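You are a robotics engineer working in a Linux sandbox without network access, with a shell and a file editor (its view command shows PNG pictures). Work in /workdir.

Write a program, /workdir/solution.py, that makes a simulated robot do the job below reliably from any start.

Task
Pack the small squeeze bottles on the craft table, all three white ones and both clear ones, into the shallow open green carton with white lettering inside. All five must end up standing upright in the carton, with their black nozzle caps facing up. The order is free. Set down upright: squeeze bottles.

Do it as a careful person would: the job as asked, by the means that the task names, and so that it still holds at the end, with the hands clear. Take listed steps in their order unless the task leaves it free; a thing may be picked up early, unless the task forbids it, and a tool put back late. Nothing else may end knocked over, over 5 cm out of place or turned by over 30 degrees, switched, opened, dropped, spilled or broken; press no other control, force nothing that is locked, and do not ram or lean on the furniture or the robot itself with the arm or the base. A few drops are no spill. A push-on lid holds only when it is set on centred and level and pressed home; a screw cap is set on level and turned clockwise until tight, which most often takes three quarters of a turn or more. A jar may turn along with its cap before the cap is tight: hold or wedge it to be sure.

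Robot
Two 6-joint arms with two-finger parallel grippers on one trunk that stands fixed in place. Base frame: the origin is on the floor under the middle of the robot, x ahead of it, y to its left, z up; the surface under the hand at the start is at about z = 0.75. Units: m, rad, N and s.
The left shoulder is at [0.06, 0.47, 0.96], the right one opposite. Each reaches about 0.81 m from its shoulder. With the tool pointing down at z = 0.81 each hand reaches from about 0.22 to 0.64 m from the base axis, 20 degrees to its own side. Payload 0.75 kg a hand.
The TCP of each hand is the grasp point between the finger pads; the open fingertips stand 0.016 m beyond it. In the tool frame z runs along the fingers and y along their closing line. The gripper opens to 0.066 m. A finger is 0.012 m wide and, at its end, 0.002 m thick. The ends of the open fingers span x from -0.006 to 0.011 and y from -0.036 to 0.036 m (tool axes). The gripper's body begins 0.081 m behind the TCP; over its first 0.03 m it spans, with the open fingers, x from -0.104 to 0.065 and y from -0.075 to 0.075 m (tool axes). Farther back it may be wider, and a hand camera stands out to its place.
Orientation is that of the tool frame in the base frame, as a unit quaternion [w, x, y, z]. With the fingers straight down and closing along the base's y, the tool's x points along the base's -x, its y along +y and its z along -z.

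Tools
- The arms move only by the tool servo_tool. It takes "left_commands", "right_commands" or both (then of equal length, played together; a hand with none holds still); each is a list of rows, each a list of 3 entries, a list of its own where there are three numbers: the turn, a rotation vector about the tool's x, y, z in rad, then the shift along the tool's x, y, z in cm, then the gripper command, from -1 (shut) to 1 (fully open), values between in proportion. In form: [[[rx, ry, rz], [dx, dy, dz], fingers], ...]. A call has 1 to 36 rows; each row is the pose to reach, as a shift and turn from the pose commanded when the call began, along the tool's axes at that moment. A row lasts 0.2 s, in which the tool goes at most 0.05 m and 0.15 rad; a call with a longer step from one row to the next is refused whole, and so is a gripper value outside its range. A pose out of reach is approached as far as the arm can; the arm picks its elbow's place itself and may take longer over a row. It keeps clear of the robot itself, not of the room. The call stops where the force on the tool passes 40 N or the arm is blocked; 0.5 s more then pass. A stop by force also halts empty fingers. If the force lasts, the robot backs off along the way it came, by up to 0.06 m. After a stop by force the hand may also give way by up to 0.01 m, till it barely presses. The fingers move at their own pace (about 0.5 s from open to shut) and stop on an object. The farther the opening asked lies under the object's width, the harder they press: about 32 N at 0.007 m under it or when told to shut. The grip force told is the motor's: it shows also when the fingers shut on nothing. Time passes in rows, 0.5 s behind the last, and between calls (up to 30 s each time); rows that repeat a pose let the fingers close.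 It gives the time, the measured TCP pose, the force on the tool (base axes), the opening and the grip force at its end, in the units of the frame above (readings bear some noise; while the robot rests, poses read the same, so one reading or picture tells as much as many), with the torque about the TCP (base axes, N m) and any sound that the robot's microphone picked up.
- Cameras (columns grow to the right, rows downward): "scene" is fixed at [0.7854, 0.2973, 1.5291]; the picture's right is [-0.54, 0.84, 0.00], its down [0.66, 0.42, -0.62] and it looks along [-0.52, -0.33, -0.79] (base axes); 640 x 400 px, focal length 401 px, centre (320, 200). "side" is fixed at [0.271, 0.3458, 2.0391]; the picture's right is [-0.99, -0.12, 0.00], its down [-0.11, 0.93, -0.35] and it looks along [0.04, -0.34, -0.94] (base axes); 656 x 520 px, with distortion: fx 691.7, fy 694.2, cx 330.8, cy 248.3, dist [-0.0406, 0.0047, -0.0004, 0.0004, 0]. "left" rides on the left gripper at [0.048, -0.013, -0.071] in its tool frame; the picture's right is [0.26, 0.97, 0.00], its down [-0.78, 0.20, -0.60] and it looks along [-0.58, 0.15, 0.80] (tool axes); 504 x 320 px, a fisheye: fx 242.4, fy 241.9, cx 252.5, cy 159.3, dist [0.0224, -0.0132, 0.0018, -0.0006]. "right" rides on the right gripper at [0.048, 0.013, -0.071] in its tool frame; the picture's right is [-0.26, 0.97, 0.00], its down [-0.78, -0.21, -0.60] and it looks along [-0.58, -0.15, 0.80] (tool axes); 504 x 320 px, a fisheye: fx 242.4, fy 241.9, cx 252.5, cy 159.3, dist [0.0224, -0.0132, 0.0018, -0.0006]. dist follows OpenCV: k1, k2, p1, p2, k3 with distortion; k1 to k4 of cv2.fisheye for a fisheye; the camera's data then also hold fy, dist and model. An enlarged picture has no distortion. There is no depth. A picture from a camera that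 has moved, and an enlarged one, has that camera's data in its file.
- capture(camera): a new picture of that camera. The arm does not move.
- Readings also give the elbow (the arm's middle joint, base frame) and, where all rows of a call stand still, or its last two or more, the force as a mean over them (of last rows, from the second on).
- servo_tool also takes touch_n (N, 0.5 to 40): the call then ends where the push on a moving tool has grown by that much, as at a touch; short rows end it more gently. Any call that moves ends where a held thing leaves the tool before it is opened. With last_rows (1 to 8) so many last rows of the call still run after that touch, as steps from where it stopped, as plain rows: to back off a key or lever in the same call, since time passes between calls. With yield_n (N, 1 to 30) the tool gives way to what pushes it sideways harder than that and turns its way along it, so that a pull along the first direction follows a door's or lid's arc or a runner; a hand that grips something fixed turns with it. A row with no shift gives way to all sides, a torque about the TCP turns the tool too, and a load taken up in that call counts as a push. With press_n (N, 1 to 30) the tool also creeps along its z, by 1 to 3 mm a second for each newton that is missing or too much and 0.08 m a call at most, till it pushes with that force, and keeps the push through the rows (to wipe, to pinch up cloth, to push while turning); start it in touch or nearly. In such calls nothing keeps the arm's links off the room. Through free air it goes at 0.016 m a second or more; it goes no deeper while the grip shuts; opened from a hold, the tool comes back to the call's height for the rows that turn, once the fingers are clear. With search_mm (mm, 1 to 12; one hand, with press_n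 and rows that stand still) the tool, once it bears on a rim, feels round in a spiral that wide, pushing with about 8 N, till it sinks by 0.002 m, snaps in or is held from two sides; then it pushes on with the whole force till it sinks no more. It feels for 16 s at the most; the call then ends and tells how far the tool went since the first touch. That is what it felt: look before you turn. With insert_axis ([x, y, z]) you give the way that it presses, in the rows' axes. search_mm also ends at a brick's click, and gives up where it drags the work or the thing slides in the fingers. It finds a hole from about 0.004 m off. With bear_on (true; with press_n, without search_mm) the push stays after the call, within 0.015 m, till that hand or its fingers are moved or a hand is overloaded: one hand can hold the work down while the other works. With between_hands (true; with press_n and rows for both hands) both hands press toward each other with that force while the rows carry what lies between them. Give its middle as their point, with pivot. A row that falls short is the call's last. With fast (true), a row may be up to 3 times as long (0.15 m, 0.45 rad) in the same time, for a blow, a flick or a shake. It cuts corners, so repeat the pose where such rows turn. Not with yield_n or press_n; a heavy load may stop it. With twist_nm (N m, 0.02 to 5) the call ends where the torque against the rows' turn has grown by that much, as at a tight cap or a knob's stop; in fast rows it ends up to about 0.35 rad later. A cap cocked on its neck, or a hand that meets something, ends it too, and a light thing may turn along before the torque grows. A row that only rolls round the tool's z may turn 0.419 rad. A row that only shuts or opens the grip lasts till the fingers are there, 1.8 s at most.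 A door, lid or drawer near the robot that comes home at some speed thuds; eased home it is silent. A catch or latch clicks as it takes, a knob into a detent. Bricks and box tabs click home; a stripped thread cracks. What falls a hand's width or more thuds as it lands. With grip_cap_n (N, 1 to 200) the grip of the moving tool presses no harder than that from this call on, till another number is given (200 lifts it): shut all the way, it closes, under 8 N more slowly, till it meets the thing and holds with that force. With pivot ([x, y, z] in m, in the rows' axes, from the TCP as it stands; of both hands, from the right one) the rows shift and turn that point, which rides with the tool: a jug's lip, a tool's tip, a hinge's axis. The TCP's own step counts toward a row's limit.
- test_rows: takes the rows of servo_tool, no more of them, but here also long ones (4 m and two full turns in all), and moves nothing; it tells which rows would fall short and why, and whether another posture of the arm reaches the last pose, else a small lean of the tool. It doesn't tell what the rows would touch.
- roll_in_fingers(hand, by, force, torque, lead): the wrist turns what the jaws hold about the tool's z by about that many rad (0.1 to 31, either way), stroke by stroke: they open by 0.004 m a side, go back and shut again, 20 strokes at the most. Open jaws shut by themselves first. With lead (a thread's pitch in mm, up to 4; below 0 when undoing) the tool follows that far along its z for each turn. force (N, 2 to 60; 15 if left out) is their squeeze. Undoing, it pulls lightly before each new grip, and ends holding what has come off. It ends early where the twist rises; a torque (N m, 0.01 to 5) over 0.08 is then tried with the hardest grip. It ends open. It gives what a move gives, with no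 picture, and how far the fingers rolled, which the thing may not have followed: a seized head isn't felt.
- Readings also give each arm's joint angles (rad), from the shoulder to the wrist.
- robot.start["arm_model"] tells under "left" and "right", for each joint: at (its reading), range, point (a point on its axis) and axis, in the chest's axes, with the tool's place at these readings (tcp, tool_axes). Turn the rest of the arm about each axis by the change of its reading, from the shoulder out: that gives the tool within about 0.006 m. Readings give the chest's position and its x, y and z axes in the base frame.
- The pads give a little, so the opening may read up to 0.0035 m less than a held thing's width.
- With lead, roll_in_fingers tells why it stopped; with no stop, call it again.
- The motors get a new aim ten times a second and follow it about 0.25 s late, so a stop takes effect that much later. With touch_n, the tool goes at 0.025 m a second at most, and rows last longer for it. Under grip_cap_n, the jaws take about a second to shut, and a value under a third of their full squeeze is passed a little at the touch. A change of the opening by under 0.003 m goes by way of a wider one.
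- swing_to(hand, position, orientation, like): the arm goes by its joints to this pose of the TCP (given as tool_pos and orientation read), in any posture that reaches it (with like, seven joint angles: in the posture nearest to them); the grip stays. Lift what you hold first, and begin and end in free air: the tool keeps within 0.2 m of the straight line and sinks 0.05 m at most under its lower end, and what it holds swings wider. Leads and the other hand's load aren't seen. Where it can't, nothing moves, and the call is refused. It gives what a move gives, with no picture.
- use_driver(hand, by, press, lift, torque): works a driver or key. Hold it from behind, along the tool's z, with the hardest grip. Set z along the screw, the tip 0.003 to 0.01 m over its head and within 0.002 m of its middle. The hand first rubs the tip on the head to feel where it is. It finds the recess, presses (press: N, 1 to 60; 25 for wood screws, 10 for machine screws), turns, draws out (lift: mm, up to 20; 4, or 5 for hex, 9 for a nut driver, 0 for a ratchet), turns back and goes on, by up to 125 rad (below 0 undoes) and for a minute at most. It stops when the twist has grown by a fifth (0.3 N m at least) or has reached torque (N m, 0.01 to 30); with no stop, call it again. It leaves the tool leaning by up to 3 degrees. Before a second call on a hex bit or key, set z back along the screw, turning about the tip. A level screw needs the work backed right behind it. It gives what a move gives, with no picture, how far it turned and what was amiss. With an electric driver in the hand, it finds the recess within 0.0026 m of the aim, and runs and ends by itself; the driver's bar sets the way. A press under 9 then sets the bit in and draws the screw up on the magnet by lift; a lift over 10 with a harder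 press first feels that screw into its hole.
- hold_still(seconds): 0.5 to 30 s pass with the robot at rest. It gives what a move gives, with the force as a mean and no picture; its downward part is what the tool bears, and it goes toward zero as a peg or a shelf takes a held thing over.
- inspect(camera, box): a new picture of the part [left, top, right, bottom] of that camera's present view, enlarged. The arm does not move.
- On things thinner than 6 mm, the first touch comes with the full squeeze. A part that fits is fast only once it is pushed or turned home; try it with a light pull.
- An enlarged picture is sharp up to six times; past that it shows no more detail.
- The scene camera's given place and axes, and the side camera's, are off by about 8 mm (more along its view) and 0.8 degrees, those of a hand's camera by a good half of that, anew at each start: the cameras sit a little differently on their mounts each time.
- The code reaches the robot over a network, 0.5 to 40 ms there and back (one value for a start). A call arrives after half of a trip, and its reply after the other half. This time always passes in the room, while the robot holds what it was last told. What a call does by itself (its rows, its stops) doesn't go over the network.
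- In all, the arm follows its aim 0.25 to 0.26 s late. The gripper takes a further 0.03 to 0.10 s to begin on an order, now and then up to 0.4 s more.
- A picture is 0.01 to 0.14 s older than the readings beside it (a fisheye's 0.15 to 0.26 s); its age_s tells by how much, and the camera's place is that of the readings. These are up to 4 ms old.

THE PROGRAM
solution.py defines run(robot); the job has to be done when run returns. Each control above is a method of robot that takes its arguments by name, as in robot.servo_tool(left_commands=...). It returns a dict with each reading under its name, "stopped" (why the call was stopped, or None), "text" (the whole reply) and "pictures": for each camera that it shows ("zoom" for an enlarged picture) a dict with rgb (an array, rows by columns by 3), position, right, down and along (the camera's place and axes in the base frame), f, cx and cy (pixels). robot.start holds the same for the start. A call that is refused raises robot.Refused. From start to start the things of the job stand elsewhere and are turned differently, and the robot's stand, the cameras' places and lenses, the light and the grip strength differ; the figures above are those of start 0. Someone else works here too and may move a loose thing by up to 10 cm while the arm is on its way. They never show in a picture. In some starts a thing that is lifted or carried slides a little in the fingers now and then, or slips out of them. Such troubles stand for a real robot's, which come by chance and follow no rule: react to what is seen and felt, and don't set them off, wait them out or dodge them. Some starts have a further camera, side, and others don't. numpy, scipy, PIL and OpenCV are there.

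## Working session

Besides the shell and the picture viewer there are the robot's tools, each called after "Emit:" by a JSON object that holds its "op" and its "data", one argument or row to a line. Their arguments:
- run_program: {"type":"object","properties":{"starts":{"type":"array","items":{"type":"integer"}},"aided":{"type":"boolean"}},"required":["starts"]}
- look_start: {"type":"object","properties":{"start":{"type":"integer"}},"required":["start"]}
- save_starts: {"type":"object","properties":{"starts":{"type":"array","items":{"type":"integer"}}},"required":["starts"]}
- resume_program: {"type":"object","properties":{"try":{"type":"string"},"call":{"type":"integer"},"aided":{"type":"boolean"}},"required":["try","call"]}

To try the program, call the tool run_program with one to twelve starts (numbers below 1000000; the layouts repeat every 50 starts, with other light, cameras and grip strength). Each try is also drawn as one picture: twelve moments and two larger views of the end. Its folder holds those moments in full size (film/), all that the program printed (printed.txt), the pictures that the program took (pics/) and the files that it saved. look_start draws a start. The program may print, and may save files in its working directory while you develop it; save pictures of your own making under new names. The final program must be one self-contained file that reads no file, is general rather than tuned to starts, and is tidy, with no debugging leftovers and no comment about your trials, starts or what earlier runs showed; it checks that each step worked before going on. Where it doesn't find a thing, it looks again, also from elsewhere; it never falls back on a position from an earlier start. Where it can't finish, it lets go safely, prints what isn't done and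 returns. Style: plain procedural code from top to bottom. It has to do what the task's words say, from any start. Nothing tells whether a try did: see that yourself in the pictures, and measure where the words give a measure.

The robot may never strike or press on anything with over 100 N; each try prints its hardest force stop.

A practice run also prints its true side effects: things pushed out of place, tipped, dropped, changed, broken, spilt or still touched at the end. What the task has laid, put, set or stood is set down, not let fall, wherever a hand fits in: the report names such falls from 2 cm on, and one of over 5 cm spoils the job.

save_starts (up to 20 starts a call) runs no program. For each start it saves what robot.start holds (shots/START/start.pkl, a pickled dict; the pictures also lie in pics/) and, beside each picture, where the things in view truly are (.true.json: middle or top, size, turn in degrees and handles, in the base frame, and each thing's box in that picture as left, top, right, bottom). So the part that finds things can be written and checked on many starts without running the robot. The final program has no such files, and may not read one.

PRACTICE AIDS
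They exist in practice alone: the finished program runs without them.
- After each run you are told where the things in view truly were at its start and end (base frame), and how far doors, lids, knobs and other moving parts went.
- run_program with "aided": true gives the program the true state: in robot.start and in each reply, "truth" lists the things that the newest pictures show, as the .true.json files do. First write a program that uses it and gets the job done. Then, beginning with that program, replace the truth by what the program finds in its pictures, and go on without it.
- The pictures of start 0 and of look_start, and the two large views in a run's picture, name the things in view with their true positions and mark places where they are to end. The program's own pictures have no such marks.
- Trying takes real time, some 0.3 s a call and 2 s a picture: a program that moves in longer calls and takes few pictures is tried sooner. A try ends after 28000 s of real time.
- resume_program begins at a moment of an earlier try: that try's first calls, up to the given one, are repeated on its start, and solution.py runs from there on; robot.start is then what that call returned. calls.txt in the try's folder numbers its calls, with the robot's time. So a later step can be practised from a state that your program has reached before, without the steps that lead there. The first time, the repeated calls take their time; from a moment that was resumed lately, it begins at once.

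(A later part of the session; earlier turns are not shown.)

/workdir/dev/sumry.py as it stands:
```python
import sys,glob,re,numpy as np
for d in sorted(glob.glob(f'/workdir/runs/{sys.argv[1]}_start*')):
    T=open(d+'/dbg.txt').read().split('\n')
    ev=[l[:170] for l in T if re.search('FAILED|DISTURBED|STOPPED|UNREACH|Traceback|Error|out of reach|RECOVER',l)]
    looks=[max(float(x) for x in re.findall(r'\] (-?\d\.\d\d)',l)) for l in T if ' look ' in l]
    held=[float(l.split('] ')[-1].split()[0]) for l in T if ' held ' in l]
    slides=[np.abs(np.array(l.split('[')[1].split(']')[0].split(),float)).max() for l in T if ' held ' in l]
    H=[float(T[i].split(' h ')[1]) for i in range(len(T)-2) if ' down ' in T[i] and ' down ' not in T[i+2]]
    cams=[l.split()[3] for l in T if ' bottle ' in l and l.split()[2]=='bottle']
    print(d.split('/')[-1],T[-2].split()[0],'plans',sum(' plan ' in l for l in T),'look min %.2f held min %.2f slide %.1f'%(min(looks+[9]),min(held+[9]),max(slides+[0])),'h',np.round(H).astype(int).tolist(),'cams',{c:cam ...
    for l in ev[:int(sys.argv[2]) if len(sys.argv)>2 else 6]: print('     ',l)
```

Emit:
{"op": "run_program", "data": {
  "starts": [100,101,104,108,112,117,118,119]
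}}

```text
start 100: the program ran to its end; ended at 294 s after 216 calls; force stops 0; side effects: none; picture: runs/009_start100/film.png
truly, at the start (base frame, m): white squeeze bottle middle [0.418, -0.248, 0.794], turned -172.0 degrees; green paint carton middle [0.548, 0.026, 0.768], turned 95.0 degrees; clear squeeze bottle middle [0.414, 0.125, 0.794], turned -29.0 degrees; white squeeze bottle middle [0.277, -0.226, 0.794], turned 92.0 degrees; white squeeze bottle middle [0.31, 0.067, 0.794], turned 116.0 degrees; clear squeeze bottle middle [0.42, -0.159, 0.794], turned 145.0 degrees; nozzle cap middle [0.277, -0.226, 0.85], turned 92.0 degrees; nozzle cap middle [0.418, -0.248, 0.85], turned -172.0 degrees; nozzle cap middle [0.42, -0.159, 0.85], turned 145.0 degrees; nozzle cap middle [0.31, 0.067, 0.85], turned 116.0 degrees; nozzle cap middle [0.414, 0.125, 0.85], turned -29.0 degrees; spare palette middle [0.555, -0.315, 0.756], turned 180.0 degrees; dial middle [0.5, -0.47, 0.798], turned to 0.0 degrees (shut 0.0, open 355.0); kitchen timer middle [0.5, -0.47, 0.767], turned -90.0 degrees; work card middle [0.53, 0.27, 0.75], turned -90.0 degrees; bottle cap middle [0.673, -0.464, 0.945], turned 170.0 degrees
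truly, at the end (base frame, m): white squeeze bottle middle [0.524, 0.029, 0.818], turned 144.0 degrees; green paint carton middle [0.548, 0.026, 0.768], turned 95.0 degrees; clear squeeze bottle middle [0.514, 0.088, 0.818], turned -24.0 degrees; white squeeze bottle middle [0.589, -0.011, 0.818], turned 35.0 degrees; white squeeze bottle middle [0.575, 0.095, 0.818], turned 94.0 degrees; clear squeeze bottle middle [0.529, -0.042, 0.818], turned -166.0 degrees; stoneware jar middle [0.505, -0.62, 0.802], turned 180.0 degrees
truly, parts that move: dial turns from 0 (shut) to 355 (open) degrees: 0 at the start, 0 to 0 on the way, 0 at the end; dryer switch slides from 0 (shut) to 12 (open) mm: -0 at the start, -0 to -0 on the way, -0 at the end
5 of 5 bottles stand in the carton.

start 101: the program ran to its end; ended at 317 s after 240 calls; force stops 0; side effects: none; picture: runs/009_start101/film.png
truly, at the start (base frame, m): white squeeze bottle middle [0.635, -0.096, 0.794], turned -8.0 degrees; green paint carton middle [0.592, 0.023, 0.768], turned -177.0 degrees; clear squeeze bottle middle [0.417, 0.172, 0.794], turned 51.0 degrees; white squeeze bottle middle [0.271, -0.206, 0.794], turned 6.0 degrees; white squeeze bottle middle [0.3, 0.167, 0.794], turned 119.0 degrees; clear squeeze bottle middle [0.419, 0.002, 0.794], turned -5.0 degrees; nozzle cap middle [0.417, 0.172, 0.85], turned 51.0 degrees; nozzle cap middle [0.3, 0.167, 0.85], turned 119.0 degrees; nozzle cap middle [0.271, -0.206, 0.85], turned 6.0 degrees; nozzle cap middle [0.419, 0.002, 0.85], turned -5.0 degrees; nozzle cap middle [0.635, -0.096, 0.85], turned -8.0 degrees; spare palette middle [0.605, -0.265, 0.756], turned 180.0 degrees; dial middle [0.55, -0.42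, 0.798], turned to 0.0 degrees (shut 0.0, open 355.0); kitchen timer middle [0.55, -0.42, 0.767], turned -90.0 degrees; work card middle [0.58, 0.32, 0.75], turned -90.0 degrees; bottle cap middle [0.723, -0.414, 0.945], turned 170.0 degrees
truly, at the end (base frame, m): white squeeze bottle middle [0.598, -0.007, 0.818], turned -15.0 degrees; green paint carton middle [0.593, 0.022, 0.768], turned -177.0 degrees; clear squeeze bottle middle [0.649, 0.058, 0.818], turned 118.0 degrees; white squeeze bottle middle [0.529, -0.012, 0.818], turned -47.0 degrees; white squeeze bottle middle [0.589, 0.053, 0.818], turned -135.0 degrees; clear squeeze bottle middle [0.523, 0.049, 0.818], turned 7.0 degrees
truly, parts that move: dial turns from 0 (shut) to 355 (open) degrees: 0 at the start, 0 to 0 on the way, 0 at the end; dryer switch slides from 0 (shut) to 12 (open) mm: -0 at the start, -0 to -0 on the way, -0 at the end; dryer fan turns from 0 (shut) to 360 (open) degrees: -0.1 at the start, -0.1 to -0.1 on the way, -0.1 at the end
5 of 5 bottles stand in the carton.

start 104: the program ran to its end; ended at 307 s after 236 calls; force stops 0; side effects: none; picture: runs/009_start104/film.png
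truly, at the start (base frame, m): white squeeze bottle middle [0.587, -0.235, 0.794], turned 142.0 degrees; green paint carton middle [0.57, -0.007, 0.768], turned 113.0 degrees; clear squeeze bottle middle [0.424, 0.196, 0.794], turned 100.0 degrees; white squeeze bottle middle [0.386, -0.214, 0.794], turned -94.0 degrees; white squeeze bottle middle [0.384, 0.135, 0.794], turned -137.0 degrees; clear squeeze bottle middle [0.271, -0.245, 0.794], turned -25.0 degrees; nozzle cap middle [0.384, 0.135, 0.85], turned -137.0 degrees; nozzle cap middle [0.386, -0.214, 0.85], turned -94.0 degrees; nozzle cap middle [0.424, 0.196, 0.85], turned 100.0 degrees; nozzle cap middle [0.271, -0.245, 0.85], turned -25.0 degrees; nozzle cap middle [0.587, -0.235, 0.85], turned 142.0 degrees; spare palette middle [0.605, -0.365, 0.756], turned 180.0 degrees; dial middle [0.55, -0.52, 0.798], turned to 0.0 degrees (shut 0.0, open 355.0); kitchen timer middle [0.55, -0.52, 0.767], turned -90.0 degrees; work card middle [0.58, 0.22, 0.75], turned -90.0 degrees; bottle cap middle [0.723, -0.514, 0.945], turned 170.0 degrees
truly, at the end (base frame, m): white squeeze bottle middle [0.568, -0.081, 0.818], turned 151.0 degrees; green paint carton middle [0.57, -0.007, 0.768], turned 113.0 degrees; clear squeeze bottle middle [0.587, 0.047, 0.818], turned 167.0 degrees; white squeeze bottle middle [0.544, -0.016, 0.818], turned -43.0 degrees; white squeeze bottle middle [0.519, 0.038, 0.818], turned -90.0 degrees; clear squeeze bottle middle [0.619, -0.035, 0.818], turned -97.0 degrees
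truly, parts that move: dial turns from 0 (shut) to 355 (open) degrees: 0 at the start, 0 to 0 on the way, 0 at the end; dryer switch slides from 0 (shut) to 12 (open) mm: -0 at the start, -0 to -0 on the way, -0 at the end; dryer fan turns from 0 (shut) to 360 (open) degrees: -0.1 at the start, -0.1 to -0.1 on the way, -0.1 at the end
5 of 5 bottles stand in the carton.

start 108: the program ran to its end; ended at 308 s after 231 calls; force stops 0; side effects: none; picture: runs/009_start108/film.png
truly, at the start (base frame, m): white squeeze bottle middle [0.42, -0.077, 0.794], turned 178.0 degrees; green paint carton middle [0.575, 0.064, 0.768], turned 99.0 degrees; clear squeeze bottle middle [0.415, 0.22, 0.794], turned -32.0 degrees; white squeeze bottle middle [0.279, -0.089, 0.794], turned 90.0 degrees; white squeeze bottle middle [0.313, 0.176, 0.794], turned 17.0 degrees; clear squeeze bottle middle [0.337, -0.159, 0.794], turned 3.0 degrees; nozzle cap middle [0.337, -0.159, 0.85], turned 3.0 degrees; nozzle cap middle [0.279, -0.089, 0.85], turned 90.0 degrees; nozzle cap middle [0.42, -0.077, 0.85], turned 178.0 degrees; nozzle cap middle [0.313, 0.176, 0.85], turned 17.0 degrees; nozzle cap middle [0.415, 0.22, 0.85], turned -32.0 degrees; spare palette middle [0.605, -0.265, 0.756], turned 180.0 degrees; dial middle [0.55, -0.42, 0.798], turned to 0.0 degrees (shut 0.0, open 355.0); kitchen timer middle [0.55, -0.42, 0.767], turned -90.0 degrees
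truly, at the end (base frame, m): white squeeze bottle middle [0.612, 0.036, 0.818], turned -114.0 degrees; green paint carton middle [0.576, 0.063, 0.768], turned 99.0 degrees; clear squeeze bottle middle [0.534, 0.122, 0.818], turned -1.0 degrees; white squeeze bottle middle [0.55, 0.051, 0.818], turned 180.0 degrees; white squeeze bottle middle [0.599, 0.099, 0.818], turned -42.0 degrees; clear squeeze bottle middle [0.547, -0.006, 0.818], turned -50.0 degrees
truly, parts that move: dial turns from 0 (shut) to 355 (open) degrees: 0 at the start, 0 to 0 on the way, 0 at the end; dryer switch slides from 0 (shut) to 12 (open) mm: -0 at the start, -0 to -0 on the way, -0 at the end
5 of 5 bottles stand in the carton.

start 112: the program ran to its end; ended at 288 s after 215 calls; force stops 0; side effects: none; picture: runs/009_start112/film.png
truly, at the start (base frame, m): white squeeze bottle middle [0.412, -0.259, 0.794], turned -143.0 degrees; green paint carton middle [0.496, -0.069, 0.768], turned -33.0 degrees; clear squeeze bottle middle [0.544, 0.175, 0.794], turned -27.0 degrees; white squeeze bottle middle [0.385, -0.334, 0.794], turned -121.0 degrees; white squeeze bottle middle [0.242, 0.142, 0.794], turned -8.0 degrees; clear squeeze bottle middle [0.282, -0.169, 0.794], turned -145.0 degrees; nozzle cap middle [0.412, -0.259, 0.85], turned -143.0 degrees; nozzle cap middle [0.385, -0.334, 0.85], turned -121.0 degrees; nozzle cap middle [0.242, 0.142, 0.85], turned -8.0 degrees; nozzle cap middle [0.282, -0.169, 0.85], turned -145.0 degrees; nozzle cap middle [0.544, 0.175, 0.85], turned -27.0 degrees; dial middle [0.5, -0.47, 0.798], turned to 0.0 degrees (shut 0.0, open 355.0); spare palette middle [0.555, -0.315, 0.756], turned 180.0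 degrees; bottle cap middle [0.673, -0.464, 0.945], turned 170.0 degrees; kitchen timer middle [0.5, -0.47, 0.767], turned -90.0 degrees; green soda bottle middle [0.673, -0.464, 0.849], turned 170.0 degrees
truly, at the end (base frame, m): white squeeze bottle middle [0.422, -0.058, 0.818], turned -144.0 degrees; green paint carton middle [0.496, -0.069, 0.768], turned -33.0 degrees; clear squeeze bottle middle [0.458, -0.006, 0.818], turned -60.0 degrees; white squeeze bottle middle [0.499, -0.067, 0.818], turned -156.0 degrees; white squeeze bottle middle [0.573, -0.076, 0.818], turned -59.0 degrees; clear squeeze bottle middle [0.537, -0.132, 0.818], turned 179.0 degrees; stoneware jar middle [0.505, -0.62, 0.802], turned 180.0 degrees
truly, parts that move: dial turns from 0 (shut) to 355 (open) degrees: 0 at the start, 0 to 0 on the way, 0 at the end; dryer switch slides from 0 (shut) to 12 (open) mm: -0 at the start, -0 to -0 on the way, -0 at the end
5 of 5 bottles stand in the carton.

start 117: the program ran to its end; ended at 301 s after 219 calls; force stops 0; side effects: none; picture: runs/009_start117/film.png
truly, at the start (base frame, m): white squeeze bottle middle [0.426, -0.125, 0.794], turned -160.0 degrees; green paint carton middle [0.563, 0.043, 0.768], turned -109.0 degrees; clear squeeze bottle middle [0.43, 0.408, 0.794], turned 174.0 degrees; white squeeze bottle middle [0.346, 0.025, 0.794], turned -35.0 degrees; white squeeze bottle middle [0.428, 0.296, 0.794], turned 167.0 degrees; clear squeeze bottle middle [0.365, 0.084, 0.794], turned -167.0 degrees; nozzle cap middle [0.426, -0.125, 0.85], turned -160.0 degrees; nozzle cap middle [0.346, 0.025, 0.85], turned -35.0 degrees; nozzle cap middle [0.428, 0.296, 0.85], turned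 167.0 degrees; nozzle cap middle [0.365, 0.084, 0.85], turned -167.0 degrees; nozzle cap middle [0.43, 0.408, 0.85], turned 174.0 degrees; work card middle [0.53, 0.37, 0.75], turned -90.0 degrees; spare palette middle [0.555, -0.215, 0.756], turned 180.0 degrees; rubber stamp middle [0.64, 0.35, 0.786], turned -90.0 degrees; dial middle [0.5, -0.37, 0.798], turned to 0.0 degrees (shut 0.0, open 355.0); hair dryer cord middle [0.604, 0.49, 0.769]
truly, at the end (base frame, m): white squeeze bottle middle [0.579, -0.015, 0.818], turned -116.0 degrees; green paint carton middle [0.564, 0.043, 0.768], turned -109.0 degrees; clear squeeze bottle middle [0.608, 0.074, 0.818], turned -163.0 degrees; white squeeze bottle middle [0.515, 0.002, 0.818], turned -18.0 degrees; white squeeze bottle middle [0.56, 0.117, 0.818], turned 174.0 degrees; clear squeeze bottle middle [0.526, 0.056, 0.818], turned -95.0 degrees; used round brush middle [0.259, -1.001, 0.841], turned -180.0 degrees; used filbert brush middle [0.262, -1.019, 0.836], turned 180.0 degrees; brown brush pot middle [0.28, -1.01, 0.802], turned 180.0 degrees; stoneware jar middle [0.505, -0.52, 0.802], turned 180.0 degrees; hair dryer plug middle [0.525, 0.6, 0.802], turned 0.0 degrees
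truly, parts that move: dial turns from 0 (shut) to 355 (open) degrees: 0 at the start, 0 to 0 on the way, 0 at the end; dryer switch slides from 0 (shut) to 12 (open) mm: -0 at the start, -0 to -0 on the way, -0 at the end; dryer fan turns from 0 (shut) to 360 (open) degrees: -0.1 at the start, -0.1 to -0.1 on the way, -0.1 at the end
5 of 5 bottles stand in the carton.

start 118: the program ran to its end; ended at 285 s after 214 calls; force stops 0; side effects: none; picture: runs/009_start118/film.png
truly, at the start (base frame, m): white squeeze bottle middle [0.309, -0.054, 0.794], turned 173.0 degrees; green paint carton middle [0.475, 0.112, 0.768], turned -85.0 degrees; clear squeeze bottle middle [0.521, 0.264, 0.794], turned 111.0 degrees; white squeeze bottle middle [0.362, -0.205, 0.794], turned -140.0 degrees; white squeeze bottle middle [0.317, 0.154, 0.794], turned -106.0 degrees; clear squeeze bottle middle [0.342, 0.048, 0.794], turned -178.0 degrees; nozzle cap middle [0.309, -0.054, 0.85], turned 173.0 degrees; nozzle cap middle [0.362, -0.205, 0.85], turned -140.0 degrees; nozzle cap middle [0.317, 0.154, 0.85], turned -106.0 degrees; nozzle cap middle [0.342, 0.048, 0.85], turned -178.0 degrees; nozzle cap middle [0.521, 0.264, 0.85], turned 111.0 degrees; spare palette middle [0.505, -0.215, 0.756], turned 180.0 degrees; dial middle [0.45, -0.37, 0.798], turned to 0.0 degrees (shut 0.0, open 355.0); kitchen timer middle [0.45, -0.37, 0.767], turned -90.0 degrees; bottle cap middle [0.623, -0.364, 0.945], turned 170.0 degrees; work card middle [0.48, 0.37, 0.75], turned -90.0 degrees
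truly, at the end (base frame, m): white squeeze bottle middle [0.438, 0.173, 0.818], turned -172.0 degrees; green paint carton middle [0.476, 0.111, 0.768], turned -85.0 degrees; clear squeeze bottle middle [0.514, 0.086, 0.818], turned 125.0 degrees; white squeeze bottle middle [0.448, 0.046, 0.818], turned -52.0 degrees; white squeeze bottle middle [0.447, 0.106, 0.818], turned -54.0 degrees; clear squeeze bottle middle [0.507, 0.157, 0.818], turned -170.0 degrees; hair dryer plug middle [0.475, 0.6, 0.802], turned 0.0 degrees; used round brush middle [0.209, -1.001, 0.841], turned -180.0 degrees; stoneware jar middle [0.455, -0.52, 0.802], turned 180.0 degrees; used filbert brush middle [0.212, -1.019, 0.836], turned 180.0 degrees; brown brush pot middle [0.23, -1.01, 0.802], turned 180.0 degrees
truly, parts that move: dial turns from 0 (shut) to 355 (open) degrees: 0 at the start, 0 to 0 on the way, 0 at the end; dryer switch slides from 0 (shut) to 12 (open) mm: -0 at the start, -0 to -0 on the way, -0 at the end
5 of 5 bottles stand in the carton.

start 119: the program ran to its end; ended at 304 s after 231 calls; force stops 0; side effects: none; picture: runs/009_start119/film.png
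truly, at the start (base frame, m): white squeeze bottle middle [0.348, -0.13, 0.794], turned -27.0 degrees; green paint carton middle [0.527, -0.024, 0.768], turned 89.0 degrees; clear squeeze bottle middle [0.464, 0.164, 0.794], turned -45.0 degrees; white squeeze bottle middle [0.412, -0.243, 0.794], turned 96.0 degrees; white squeeze bottle middle [0.266, 0.15, 0.794], turned 37.0 degrees; clear squeeze bottle middle [0.29, -0.214, 0.794], turned 165.0 degrees; nozzle cap middle [0.348, -0.13, 0.85], turned -27.0 degrees; nozzle cap middle [0.412, -0.243, 0.85], turned 96.0 degrees; nozzle cap middle [0.266, 0.15, 0.85], turned 37.0 degrees; nozzle cap middle [0.29, -0.214, 0.85], turned 165.0 degrees; nozzle cap middle [0.464, 0.164, 0.85], turned -45.0 degrees; spare palette middle [0.555, -0.315, 0.756], turned 180.0 degrees; work card middle [0.53, 0.27, 0.75], turned -90.0 degrees; dial middle [0.5, -0.47, 0.798], turned to 0.0 degrees (shut 0.0, open 355.0); kitchen timer middle [0.5, -0.47, 0.767], turned -90.0 degrees; rubber stamp middle [0.64, 0.25, 0.786], turned -90.0 degrees
truly, at the end (base frame, m): white squeeze bottle middle [0.5, -0.091, 0.818], turned -20.0 degrees; green paint carton middle [0.527, -0.024, 0.768], turned 89.0 degrees; clear squeeze bottle middle [0.56, 0.043, 0.818], turned -2.0 degrees; white squeeze bottle middle [0.562, -0.089, 0.818], turned 71.0 degrees; white squeeze bottle middle [0.5, 0.042, 0.818], turned 114.0 degrees; clear squeeze bottle middle [0.527, -0.02, 0.818], turned -138.0 degrees; stoneware jar middle [0.505, -0.62, 0.802], turned 180.0 degrees
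truly, parts that move: dial turns from 0 (shut) to 355 (open) degrees: 0 at the start, 0 to 0 on the way, 0 at the end; dryer switch slides from 0 (shut) to 12 (open) mm: -0 at the start, -0 to -0 on the way, -0 at the end
5 of 5 bottles stand in the carton.
```

```bash
cd /workdir && python3 dev/sumry.py 009
```

```text
009_start100 294.3 plans 5 look min 0.66 held min 0.82 slide 3.6 h [1, -1, 0, 0, -2] cams {'scene': 30}
009_start101 314.9 plans 5 look min 0.69 held min 0.67 slide 9.6 h [3, 1, 1, 0, 0] cams {'scene': 30, 'side': 7}
009_start104 306.0 plans 6 look min 0.76 held min 0.78 slide 3.5 h [0, 2, 1, -1, -2] cams {'scene': 30, 'side': 5}
        41.7 #23 UNREACHABLE right hand would fall short: row 6, 7, 8, 9, 10, 11, 12, 13, 14, 15, 16 (row 6: joint 6 at its end (1 is at the shoulder); short by 0.013 m and 1.2
        41.7 #24 UNREACHABLE right hand would fall short: row 6, 7, 8, 9, 10, 11, 12, 13, 14, 15 (row 6: joint 6 at its end (1 is at the shoulder); short by 0.013 m and 1.222 r
009_start108 306.5 plans 5 look min 0.80 held min 0.81 slide 2.5 h [3, 1, 1, 3, 6] cams {'scene': 30, 'side': 4}
009_start112 287.6 plans 5 look min 0.80 held min 0.84 slide 2.2 h [1, 0, 0, 1, 0] cams {'scene': 30}
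009_start117 301.1 plans 5 look min 0.76 held min 0.73 slide 15.1 h [2, -1, -1, 2, 3] cams {'scene': 30}
009_start118 284.7 plans 5 look min 0.69 held min 0.78 slide 2.8 h [3, 0, 0, 1, 0] cams {'scene': 30}
009_start119 302.2 plans 5 look min 0.73 held min 0.80 slide 2.8 h [0, 1, 0, 1, -1] cams {'scene': 20, 'side': 14}
```

```bash
cd /workdir && for s in 101 117; do echo == $s; grep -E " held | look | plan " runs/009_start$s/dbg.txt | cut -c1-190; done; grep -E "UNREACH|plan" runs/009_start104/dbg.txt | head -4 | cut -c1-400; grep " bottle " runs/009_start119/dbg.txt | cut -c1-100 | head -24
```

```text
== 101
  43.7 #26 plan 21.25 left [ 0.3929  0.1992  0.806  -1.9888  0.      1.1345] [ 0.6445  0.0774  0.8301 -0.8527 -0.      1.1345]
  58.1 #33 look 0.04 tcp [0.4841 0.343  0.8978] [ 15. -17.  11.][-1.3  3.1] 0.90 [ 15. -17.  11.][-1.2  3.4] 0.90 [ 15. -17.  11.][-1.2  3.6] 0.90 [ 15. -17.  11.][-1.3  3.5] 0.90
  62.3 #37 look 0.016 tcp [0.451  0.2308 0.8418] [0. 1. 1.][0.4 0.1] 0.78 [ -7. -13.   3.][3.9 4.2] 0.77
  64.6 #40 look 0.01 tcp [0.4351 0.1987 0.8261] [0. 0. 1.][-0.1 -0. ] 0.73 [10.  8. -0.][2.  0.5] 0.36
  66.9 #43 look 0.01 tcp [0.4228 0.17   0.8106] [-4. -6.  1.][2.3 3.5] 0.69 [-6. -9. -6.][-0.5 -1.3] 0.21
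  78.7 #51 held [-8.   2.6  9.6] local [-0.9  1.7  2.4] axis [-7.7  4.7] 0.7294 w 0.0314 footz 0.9352
  84.8 #57 held [ 5.1  0.2 -4.8] local [ 3.2  1.8 -0.9] axis [ 1.1 -1.5] 0.6677 w 0.0314 footz 0.8089
 104.5 #71 plan 15.03 left [ 0.2712  0.1952  0.8077 -1.9572  0.      0.7854] [ 0.5774  0.0753  0.8318 -0.1296  0.      0.7854]
 117.8 #78 look 0.04 tcp [0.3329 0.2817 0.932 ] [ 16. -15.   2.][-0.3 -0.2] 0.93 [ 16. -15.   2.][-0.2 -0.1] 0.93 [ 16. -15.   2.][-0.1  0.1] 0.93 [ 16. -15.   2.][-0.2  0.1] 0.93
 121.6 #82 look 0.016 tcp [0.3251 0.2079 0.8661] [-0.  2.  1.][0.4 0.7] 0.89 [-0.  2.  1.][0.4 0.7] 0.89
 123.9 #85 look 0.01 tcp [0.3128 0.1854 0.8355] [0. 0. 0.][ 0.1 -0.2] 0.86 [0. 0. 0.][ 0.1 -0.1] 0.86
 126.9 #89 look 0.01 tcp [0.3044 0.162  0.8107] [-0.  0.  0.][0.  0.4] 0.89 [-0.  0.  0.][0.2 0.2] 0.87
 138.0 #94 held [ 0.2  2.3 -0.2] local [8.1 0.2 2.7] axis [-0.1  0.4] 0.8724 w 0.0327 footz 0.9275
 143.4 #100 held [ 0.2  0.2 -0.2] local [8.2 0.3 2.6] axis [-0.1  0.1] 0.866 w 0.0327 footz 0.8111
 159.9 #113 plan 10.26 left [ 0.4011  0.023   0.8082 -0.6584 -0.      0.4887] [ 0.5086  0.0716  0.8325 -0.4654 -0.      0.4887]
 170.2 #120 look 0.04 tcp [0.3683 0.0454 0.9328] [ 2. -7.  1.][1.  1.2] 0.78 [ 2. -7.  1.][0.8 1.3] 0.78 [13. 28.  2.][0.5 0.4] 0.31 [-38.  19.   2.][-0.1  1.6] 0.23
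 172.8 #123 look 0.016 tcp [0.392  0.0282 0.8716] [ 1. -1.  1.][-0.1  0.1] 0.85 [ 1. -1.  0.][0.1 0. ] 0.85
 175.1 #126 look 0.01 tcp [0.4097 0.0127 0.8384] [0. 0. 0.][-0.2  0. ] 0.89 [0. 0. 1.][-0.1  0.1] 0.89
 177.4 #129 look 0.01 tcp [0.4233 0.0029 0.8087] [ 1. -0.  0.][-0.2  0. ] 0.88 [ 3. -1. -3.][-1.9  0.6] 0.48
 185.6 #134 held [-0.   0.1 -0.3] local [8.  0.5 6.2] axis [ 0.5 -0. ] 0.8164 w 0.0333 footz 0.9277
 191.1 #140 held [-0.2  0.1  0.1] local [8.  0.5 6.2] axis [-0.1  0.3] 0.8419 w 0.0333 footz 0.8076
 207.9 #154 plan 9.537 right [ 0.6231 -0.0778  0.8068  1.1308  0.      0.9599] [ 0.5793  0.0107  0.831   1.0081 -0.      0.9599]
 219.8 #161 look 0.04 tcp [ 0.5697 -0.2412  0.9301] [-11.  -1.  -8.][2.1 1.7] 0.76 [-12.  -1.  -8.][2.2 1.7] 0.76 [-11.  -0.  -8.][2.  1.6] 0.76 [-29. -13.   4.][ 1. -2.] 0.31
 223.3 #164 look 0.016 tcp [ 0.6067 -0.145   0.8478] [ 1. -1. -0.][-0.6 -0.7] 0.92 [ 2. -1. -0.][-4.8  2.1] 0.50
 225.6 #167 look 0.01 tcp [ 0.6235 -0.1185  0.8252] [0. 0. 0.][-0.7 -1.2] 0.92 [0. 0. 0.][-0.7 -1.2] 0.92
 227.9 #170 look 0.01 tcp [ 0.6329 -0.0928  0.8063] [ 1.  1. -1.][-0.6 -1. ] 0.79 [ 1.  1. -1.][-0.6 -1.1] 0.79
 236.2 #175 held [-1.  -0.5  2.2] local [ 9.  -0.1  3. ] axis [-0.2 -0.7] 0.7247 w 0.0331 footz 0.9116
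 242.1 #182 held [-0.3 -0.1 -0.8] local [ 8.4 -0.2  2.6] axis [0.1 0.4] 0.81 w 0.0331 footz 0.81
 261.6 #199 plan 3.325 right [ 0.2576 -0.1837  0.8081  2.008   0.      0.6283] [0.5107 0.0088 0.8322 1.0765 0.     0.6283]
 274.8 #206 look 0.04 tcp [ 0.3114 -0.2776  0.9295] [-9. -7. -2.][ 1.2 -0.3] 0.79 [-9. -7. -2.][ 1.  -0.1] 0.79 [-9. -7. -2.][ 1.  -0.2] 0.79 [-9. -7. -1.][ 1.1 -0.2] 0.78
 277.7 #209 look 0.016 tcp [ 0.2903 -0.2467  0.8659] [-1.  1.  0.][-0.6  0.8] 0.80 [-1.  1.  0.][-0.6  0.7] 0.80
 279.9 #212 look 0.01 tcp [ 0.2767 -0.2236  0.834 ] [-0.  0.  0.][0.2 0. ] 0.81 [  4. -12.   2.][-3.8  0.1] 0.34
 282.2 #215 look 0.01 tcp [ 0.2678 -0.2039  0.8064] [-0.  0.  0.][0.1 0.1] 0.90 [-0.  0.  0.][0.1 0.1] 0.90
 292.5 #220 held [ 0.4 -1.4 -0.3] local [ 7.3 -0.1  4.2] axis [0.  0.4] 0.8662 w 0.0338 footz 0.9288
 297.7 #226 held [-0.4 -0.2  0.2] local [ 7.1 -0.2  4.3] axis [-0.6 -0.1] 0.9175 w 0.0338 footz 0.8099
== 117
  43.1 #23 plan 13.69 right [ 0.423  -0.1329  0.8077 -0.0339  0.      0.7854] [ 0.5694 -0.0377  0.8318  0.7036  0.      0.7854]
  53.3 #30 look 0.04 tcp [ 0.311  -0.0952  0.9318] [11. -4.  3.][-1.2 -2.8] 0.82 [11. -4.  3.][-1.1 -2.9] 0.82 [11. -4.  4.][-1.4 -2.8] 0.82 [-24.   1.  -6.][2.8 0.4] 0.20
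  57.1 #34 look 0.016 tcp [ 0.3797 -0.1122  0.8625] [-4. -4.  0.][-1.   0.5] 0.79 [-4. -4.  0.][-0.8  0.6] 0.78
  59.5 #37 look 0.01 tcp [ 0.4034 -0.115   0.8338] [-1. -2.  0.][ 0.2 -0.1] 0.81 [-1. -2.  1.][ 0.1 -0. ] 0.81
  61.8 #40 look 0.01 tcp [ 0.4276 -0.1171  0.8085] [-1. -1.  0.][0.2 0.1] 0.87 [-1. -1.  0.][0.  0.1] 0.87
  70.9 #45 held [ 0.2  3.2 -0.1] local [8.4 0.3 1.8] axis [-0.2 -1.2] 0.837 w 0.0326 footz 0.931
  76.2 #51 held [ 0.5  0.2 -0.5] local [8.7 0.3 1.5] axis [ 0.1 -0.2] 0.8279 w 0.0326 footz 0.812
  94.0 #62 plan 9.023 left [ 0.4274  0.3992  0.8076 -1.2331  0.      0.7854] [ 0.6073  0.0677  0.8318 -0.895   0.      0.7854]
 105.2 #69 look 0.04 tcp [0.3938 0.5153 0.929 ] [21.  1.  6.][-4.1  0.8] 0.90 [21.  1.  6.][-4.1  0.7] 0.90 [-27.  19.  -6.][ 2.6 -2. ] 0.27 [-15.  -7.  -6.][ 1.2 -1.6] 0.21
 108.3 #72 look 0.016 tcp [0.4242 0.4602 0.8634] [-2.  2.  0.][ 0.5 -0.9] 0.77 [-1.  2.  0.][ 0.4 -0.7] 0.76
 110.6 #75 look 0.01 tcp [0.4327 0.4344 0.838 ] [-1. -0. -0.][ 0.3 -0.1] 0.76 [-1. -0. -0.][0.  0.2] 0.75
 113.0 #78 look 0.01 tcp [0.4386 0.4095 0.8113] [-1.  0.  0.][0.1 0.6] 0.87 [-1.  0.  0.][0.  0.5] 0.86
 123.8 #83 held [-0.6  1.3  0.3] local [8.  0.6 1.6] axis [-0.8  0.1] 0.8961 w 0.0331 footz 0.9288
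 129.0 #89 held [ 0.2 -0.1 -0.2] local [8.  0.6 1.6] axis [-0.1 -0.3] 0.8843 w 0.0331 footz 0.8115
 147.1 #101 plan 5.586 left [ 0.3603  0.0744  0.8085 -1.7033  0.      0.4887] [ 0.531   0.0466  0.8325 -0.4717 -0.      0.4887]
 158.5 #108 look 0.04 tcp [0.3743 0.1446 0.9309] [ 2. -9.  0.][-0.4  1.3] 0.90 [ 2. -9.  1.][-0.4  1.5] 0.90 [ 2. -9.  1.][-0.3  1.6] 0.90 [ 3. 38. -0.][-0.4  0.5] 0.26
 161.2 #111 look 0.016 tcp [0.3727 0.1177 0.8811] [2. 0. 1.][-0.1 -0.2] 0.92 [2. 0. 1.][-0.  -0.2] 0.92
 163.6 #114 look 0.01 tcp [0.368  0.101  0.8419] [ 1. -1.  0.][-0.1 -0. ] 0.94 [ 1. -1.  0.][-0.1 -0.1] 0.94
 165.7 #117 look 0.01 tcp [0.3694 0.0812 0.8147] [ 0. -0.  0.][-0.  -0.1] 0.84 [-0. -0.  0.][ 0.  -0.1] 0.84
 175.7 #122 held [-15.1   7.4   7.1] local [-0.3  3.4  9.4] axis [-9.3  0.6] 0.7817 w 0.0334 footz 0.9282
 181.9 #128 held [-1.8 -7.5  1.4] local [-1.5 -0.5 10.5] axis [1.  3.8] 0.7339 w 0.0334 footz 0.8132
 201.1 #142 plan 4.616 right [0.3436 0.0188 0.8083 0.5237 0.     0.6283] [ 0.5077 -0.0157  0.8322  0.7928  0.      0.6283]
 210.9 #149 look 0.04 tcp [0.2784 0.0062 0.9346] [-3. -4.  2.][-0.6 -3.6] 0.80 [-3. -3.  2.][-0.8 -3.7] 0.80 [ 40. -24.   5.][-1.7 -1.9] 0.15 [ 47. -15.   2.][-1.1  3.2] 0.14
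 214.5 #153 look 0.016 tcp [0.3061 0.0091 0.8667] [-2. -0.  1.][1.1 0.4] 0.80 [-2. -1.  1.][1.1 0.5] 0.80
 217.0 #156 look 0.01 tcp [0.328  0.0249 0.8377] [-0. -1.  0.][0.1 0.1] 0.76 [-0. -1.  1.][0. 0.] 0.76
 219.4 #159 look 0.01 tcp [0.3448 0.0328 0.8094] [-0. -1.  1.][-0.2  0. ] 0.88 [-0. -1.  1.][-0.3  0. ] 0.88
 228.5 #164 held [-0.8  0.4  0.6] local [ 7.6 -0.4  4.7] axis [-0.4 -0.7] 0.8552 w 0.0336 footz 0.93
 234.0 #170 held [-0.1  0.   0.1] local [ 7.5 -0.4  4.7] axis [-0.3 -0.7] 0.8414 w 0.0336 footz 0.8122
 251.2 #181 plan 1.98 left [ 0.425   0.2868  0.8084 -1.2462  0.      0.4887] [ 0.553   0.1103  0.8325 -1.1519  0.      0.4887]
 261.4 #188 look 0.04 tcp [0.4141 0.3481 0.9308] [3. 2. 2.][-1.2  0.2] 0.84 [3. 2. 2.][-1.  -0.1] 0.84 [-9. 23. -4.][-1.4 -2.3] 0.16 [-5. 24.  0.][ 1.  -0.7] 0.15
 264.1 #191 look 0.016 tcp [0.422  0.3286 0.8798] [1. 1. 0.][-0.2 -0. ] 0.86 [1. 1. 0.][-0.2  0. ] 0.86
 266.5 #194 look 0.01 tcp [0.4273 0.3102 0.8439] [ 0.  0. -0.][-0.  -0.2] 0.77 [ 2. -1.  9.][-2.1  1.8] 0.29
 269.5 #198 look 0.01 tcp [0.4341 0.2953 0.8118] [1. 1. 0.][-0.  -0.2] 0.77 [1. 1. 0.][-0.  -0.2] 0.77
 278.9 #203 held [-0.6  2.1 -0.1] local [7.7 0.5 4.6] axis [-1.1  0. ] 0.789 w 0.0343 footz 0.9286
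 284.2 #209 held [ 0.1  0.  -0. ] local [7.7 0.5 4.6] axis [-0.4 -0.1] 0.8063 w 0.0343 footz 0.8121
  41.7 #22 plan 14.5 right [ 0.2796 -0.232   0.8076  2.1284  0.      0.7854] [ 0.6263 -0.0277  0.8318  0.6632  0.      0.7854]
  41.7 #23 UNREACHABLE right hand would fall short: row 6, 7, 8, 9, 10, 11, 12, 13, 14, 15, 16 (row 6: joint 6 at its end (1 is at the shoulder); short by 0.013 m and 1.222 rad; another posture of the arm reaches the last pose)
  41.7 #24 UNREACHABLE right hand would fall short: row 6, 7, 8, 9, 10, 11, 12, 13, 14, 15 (row 6: joint 6 at its end (1 is at the shoulder); short by 0.013 m and 1.222 rad; another posture of the arm reaches the last pose)
  41.7 #24 plan 14.53 right [ 0.2801 -0.2318  0.8076  1.8666  0.      0.7854] [ 0.6263 -0.0277  0.8318  0.6632  0.      0.7854]
  11.3 #6 bottle scene [0.4516 0.1647 0.7498] 0.8668 0.8668
  11.3 #6 bottle scene [0.2536 0.1505 0.7498] 0.8519 0.8519
  11.3 #7 bottle scene [ 0.7458 -0.4047  0.75  ] 0.4697 0.3321
  43.0 #24 bottle side [ 0.2795 -0.2126  0.7499] 0.8317 0.8317
  43.0 #24 bottle side [ 0.3363 -0.1295  0.75  ] 0.8119 0.8119
  43.0 #24 bottle side [ 0.4    -0.2408  0.7499] 0.79 0.79
  95.0 #62 bottle scene [0.2541 0.151  0.7498] 0.8364 0.8364
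  95.0 #63 bottle scene [0.5459 0.0432 0.7739] 0.6954 0.8806
  95.0 #64 bottle scene [ 0.746  -0.4046  0.7499] 0.4675 0.3024
  95.0 #65 bottle side [ 0.2792 -0.213   0.7499] 0.8311 0.8311
  95.0 #65 bottle side [ 0.3359 -0.1297  0.75  ] 0.8164 0.8164
  95.0 #65 bottle side [ 0.3998 -0.2412  0.7499] 0.79 0.79
 146.2 #103 bottle scene [0.2541 0.151  0.7498] 0.8368 0.8368
 146.2 #103 bottle scene [ 0.5135 -0.0215  0.7739] 0.7845 0.7845
 146.2 #104 bottle scene [0.5457 0.0428 0.7739] 0.6598 0.8551
 146.2 #105 bottle scene [ 0.7458 -0.4047  0.75  ] 0.4679 0.3496
 146.2 #106 bottle side [ 0.3362 -0.13    0.75  ] 0.819 0.819
 146.2 #106 bottle side [ 0.4001 -0.2415  0.7499] 0.7879 0.7879
 199.5 #145 bottle scene [0.2541 0.1509 0.7498] 0.8365 0.8365
 199.5 #145 bottle scene [ 0.5473 -0.0892  0.774 ] 0.8226 0.8226
 199.5 #145 bottle scene [ 0.5141 -0.0209  0.7739] 0.7808 0.7808
 199.5 #146 bottle scene [0.5458 0.0431 0.7739] 0.6572 0.8603
 199.5 #147 bottle scene [ 0.7462 -0.4044  0.7499] 0.463 0.3749
 199.5 #148 bottle side [ 0.3362 -0.1301  0.75  ] 0.8121 0.8121
```

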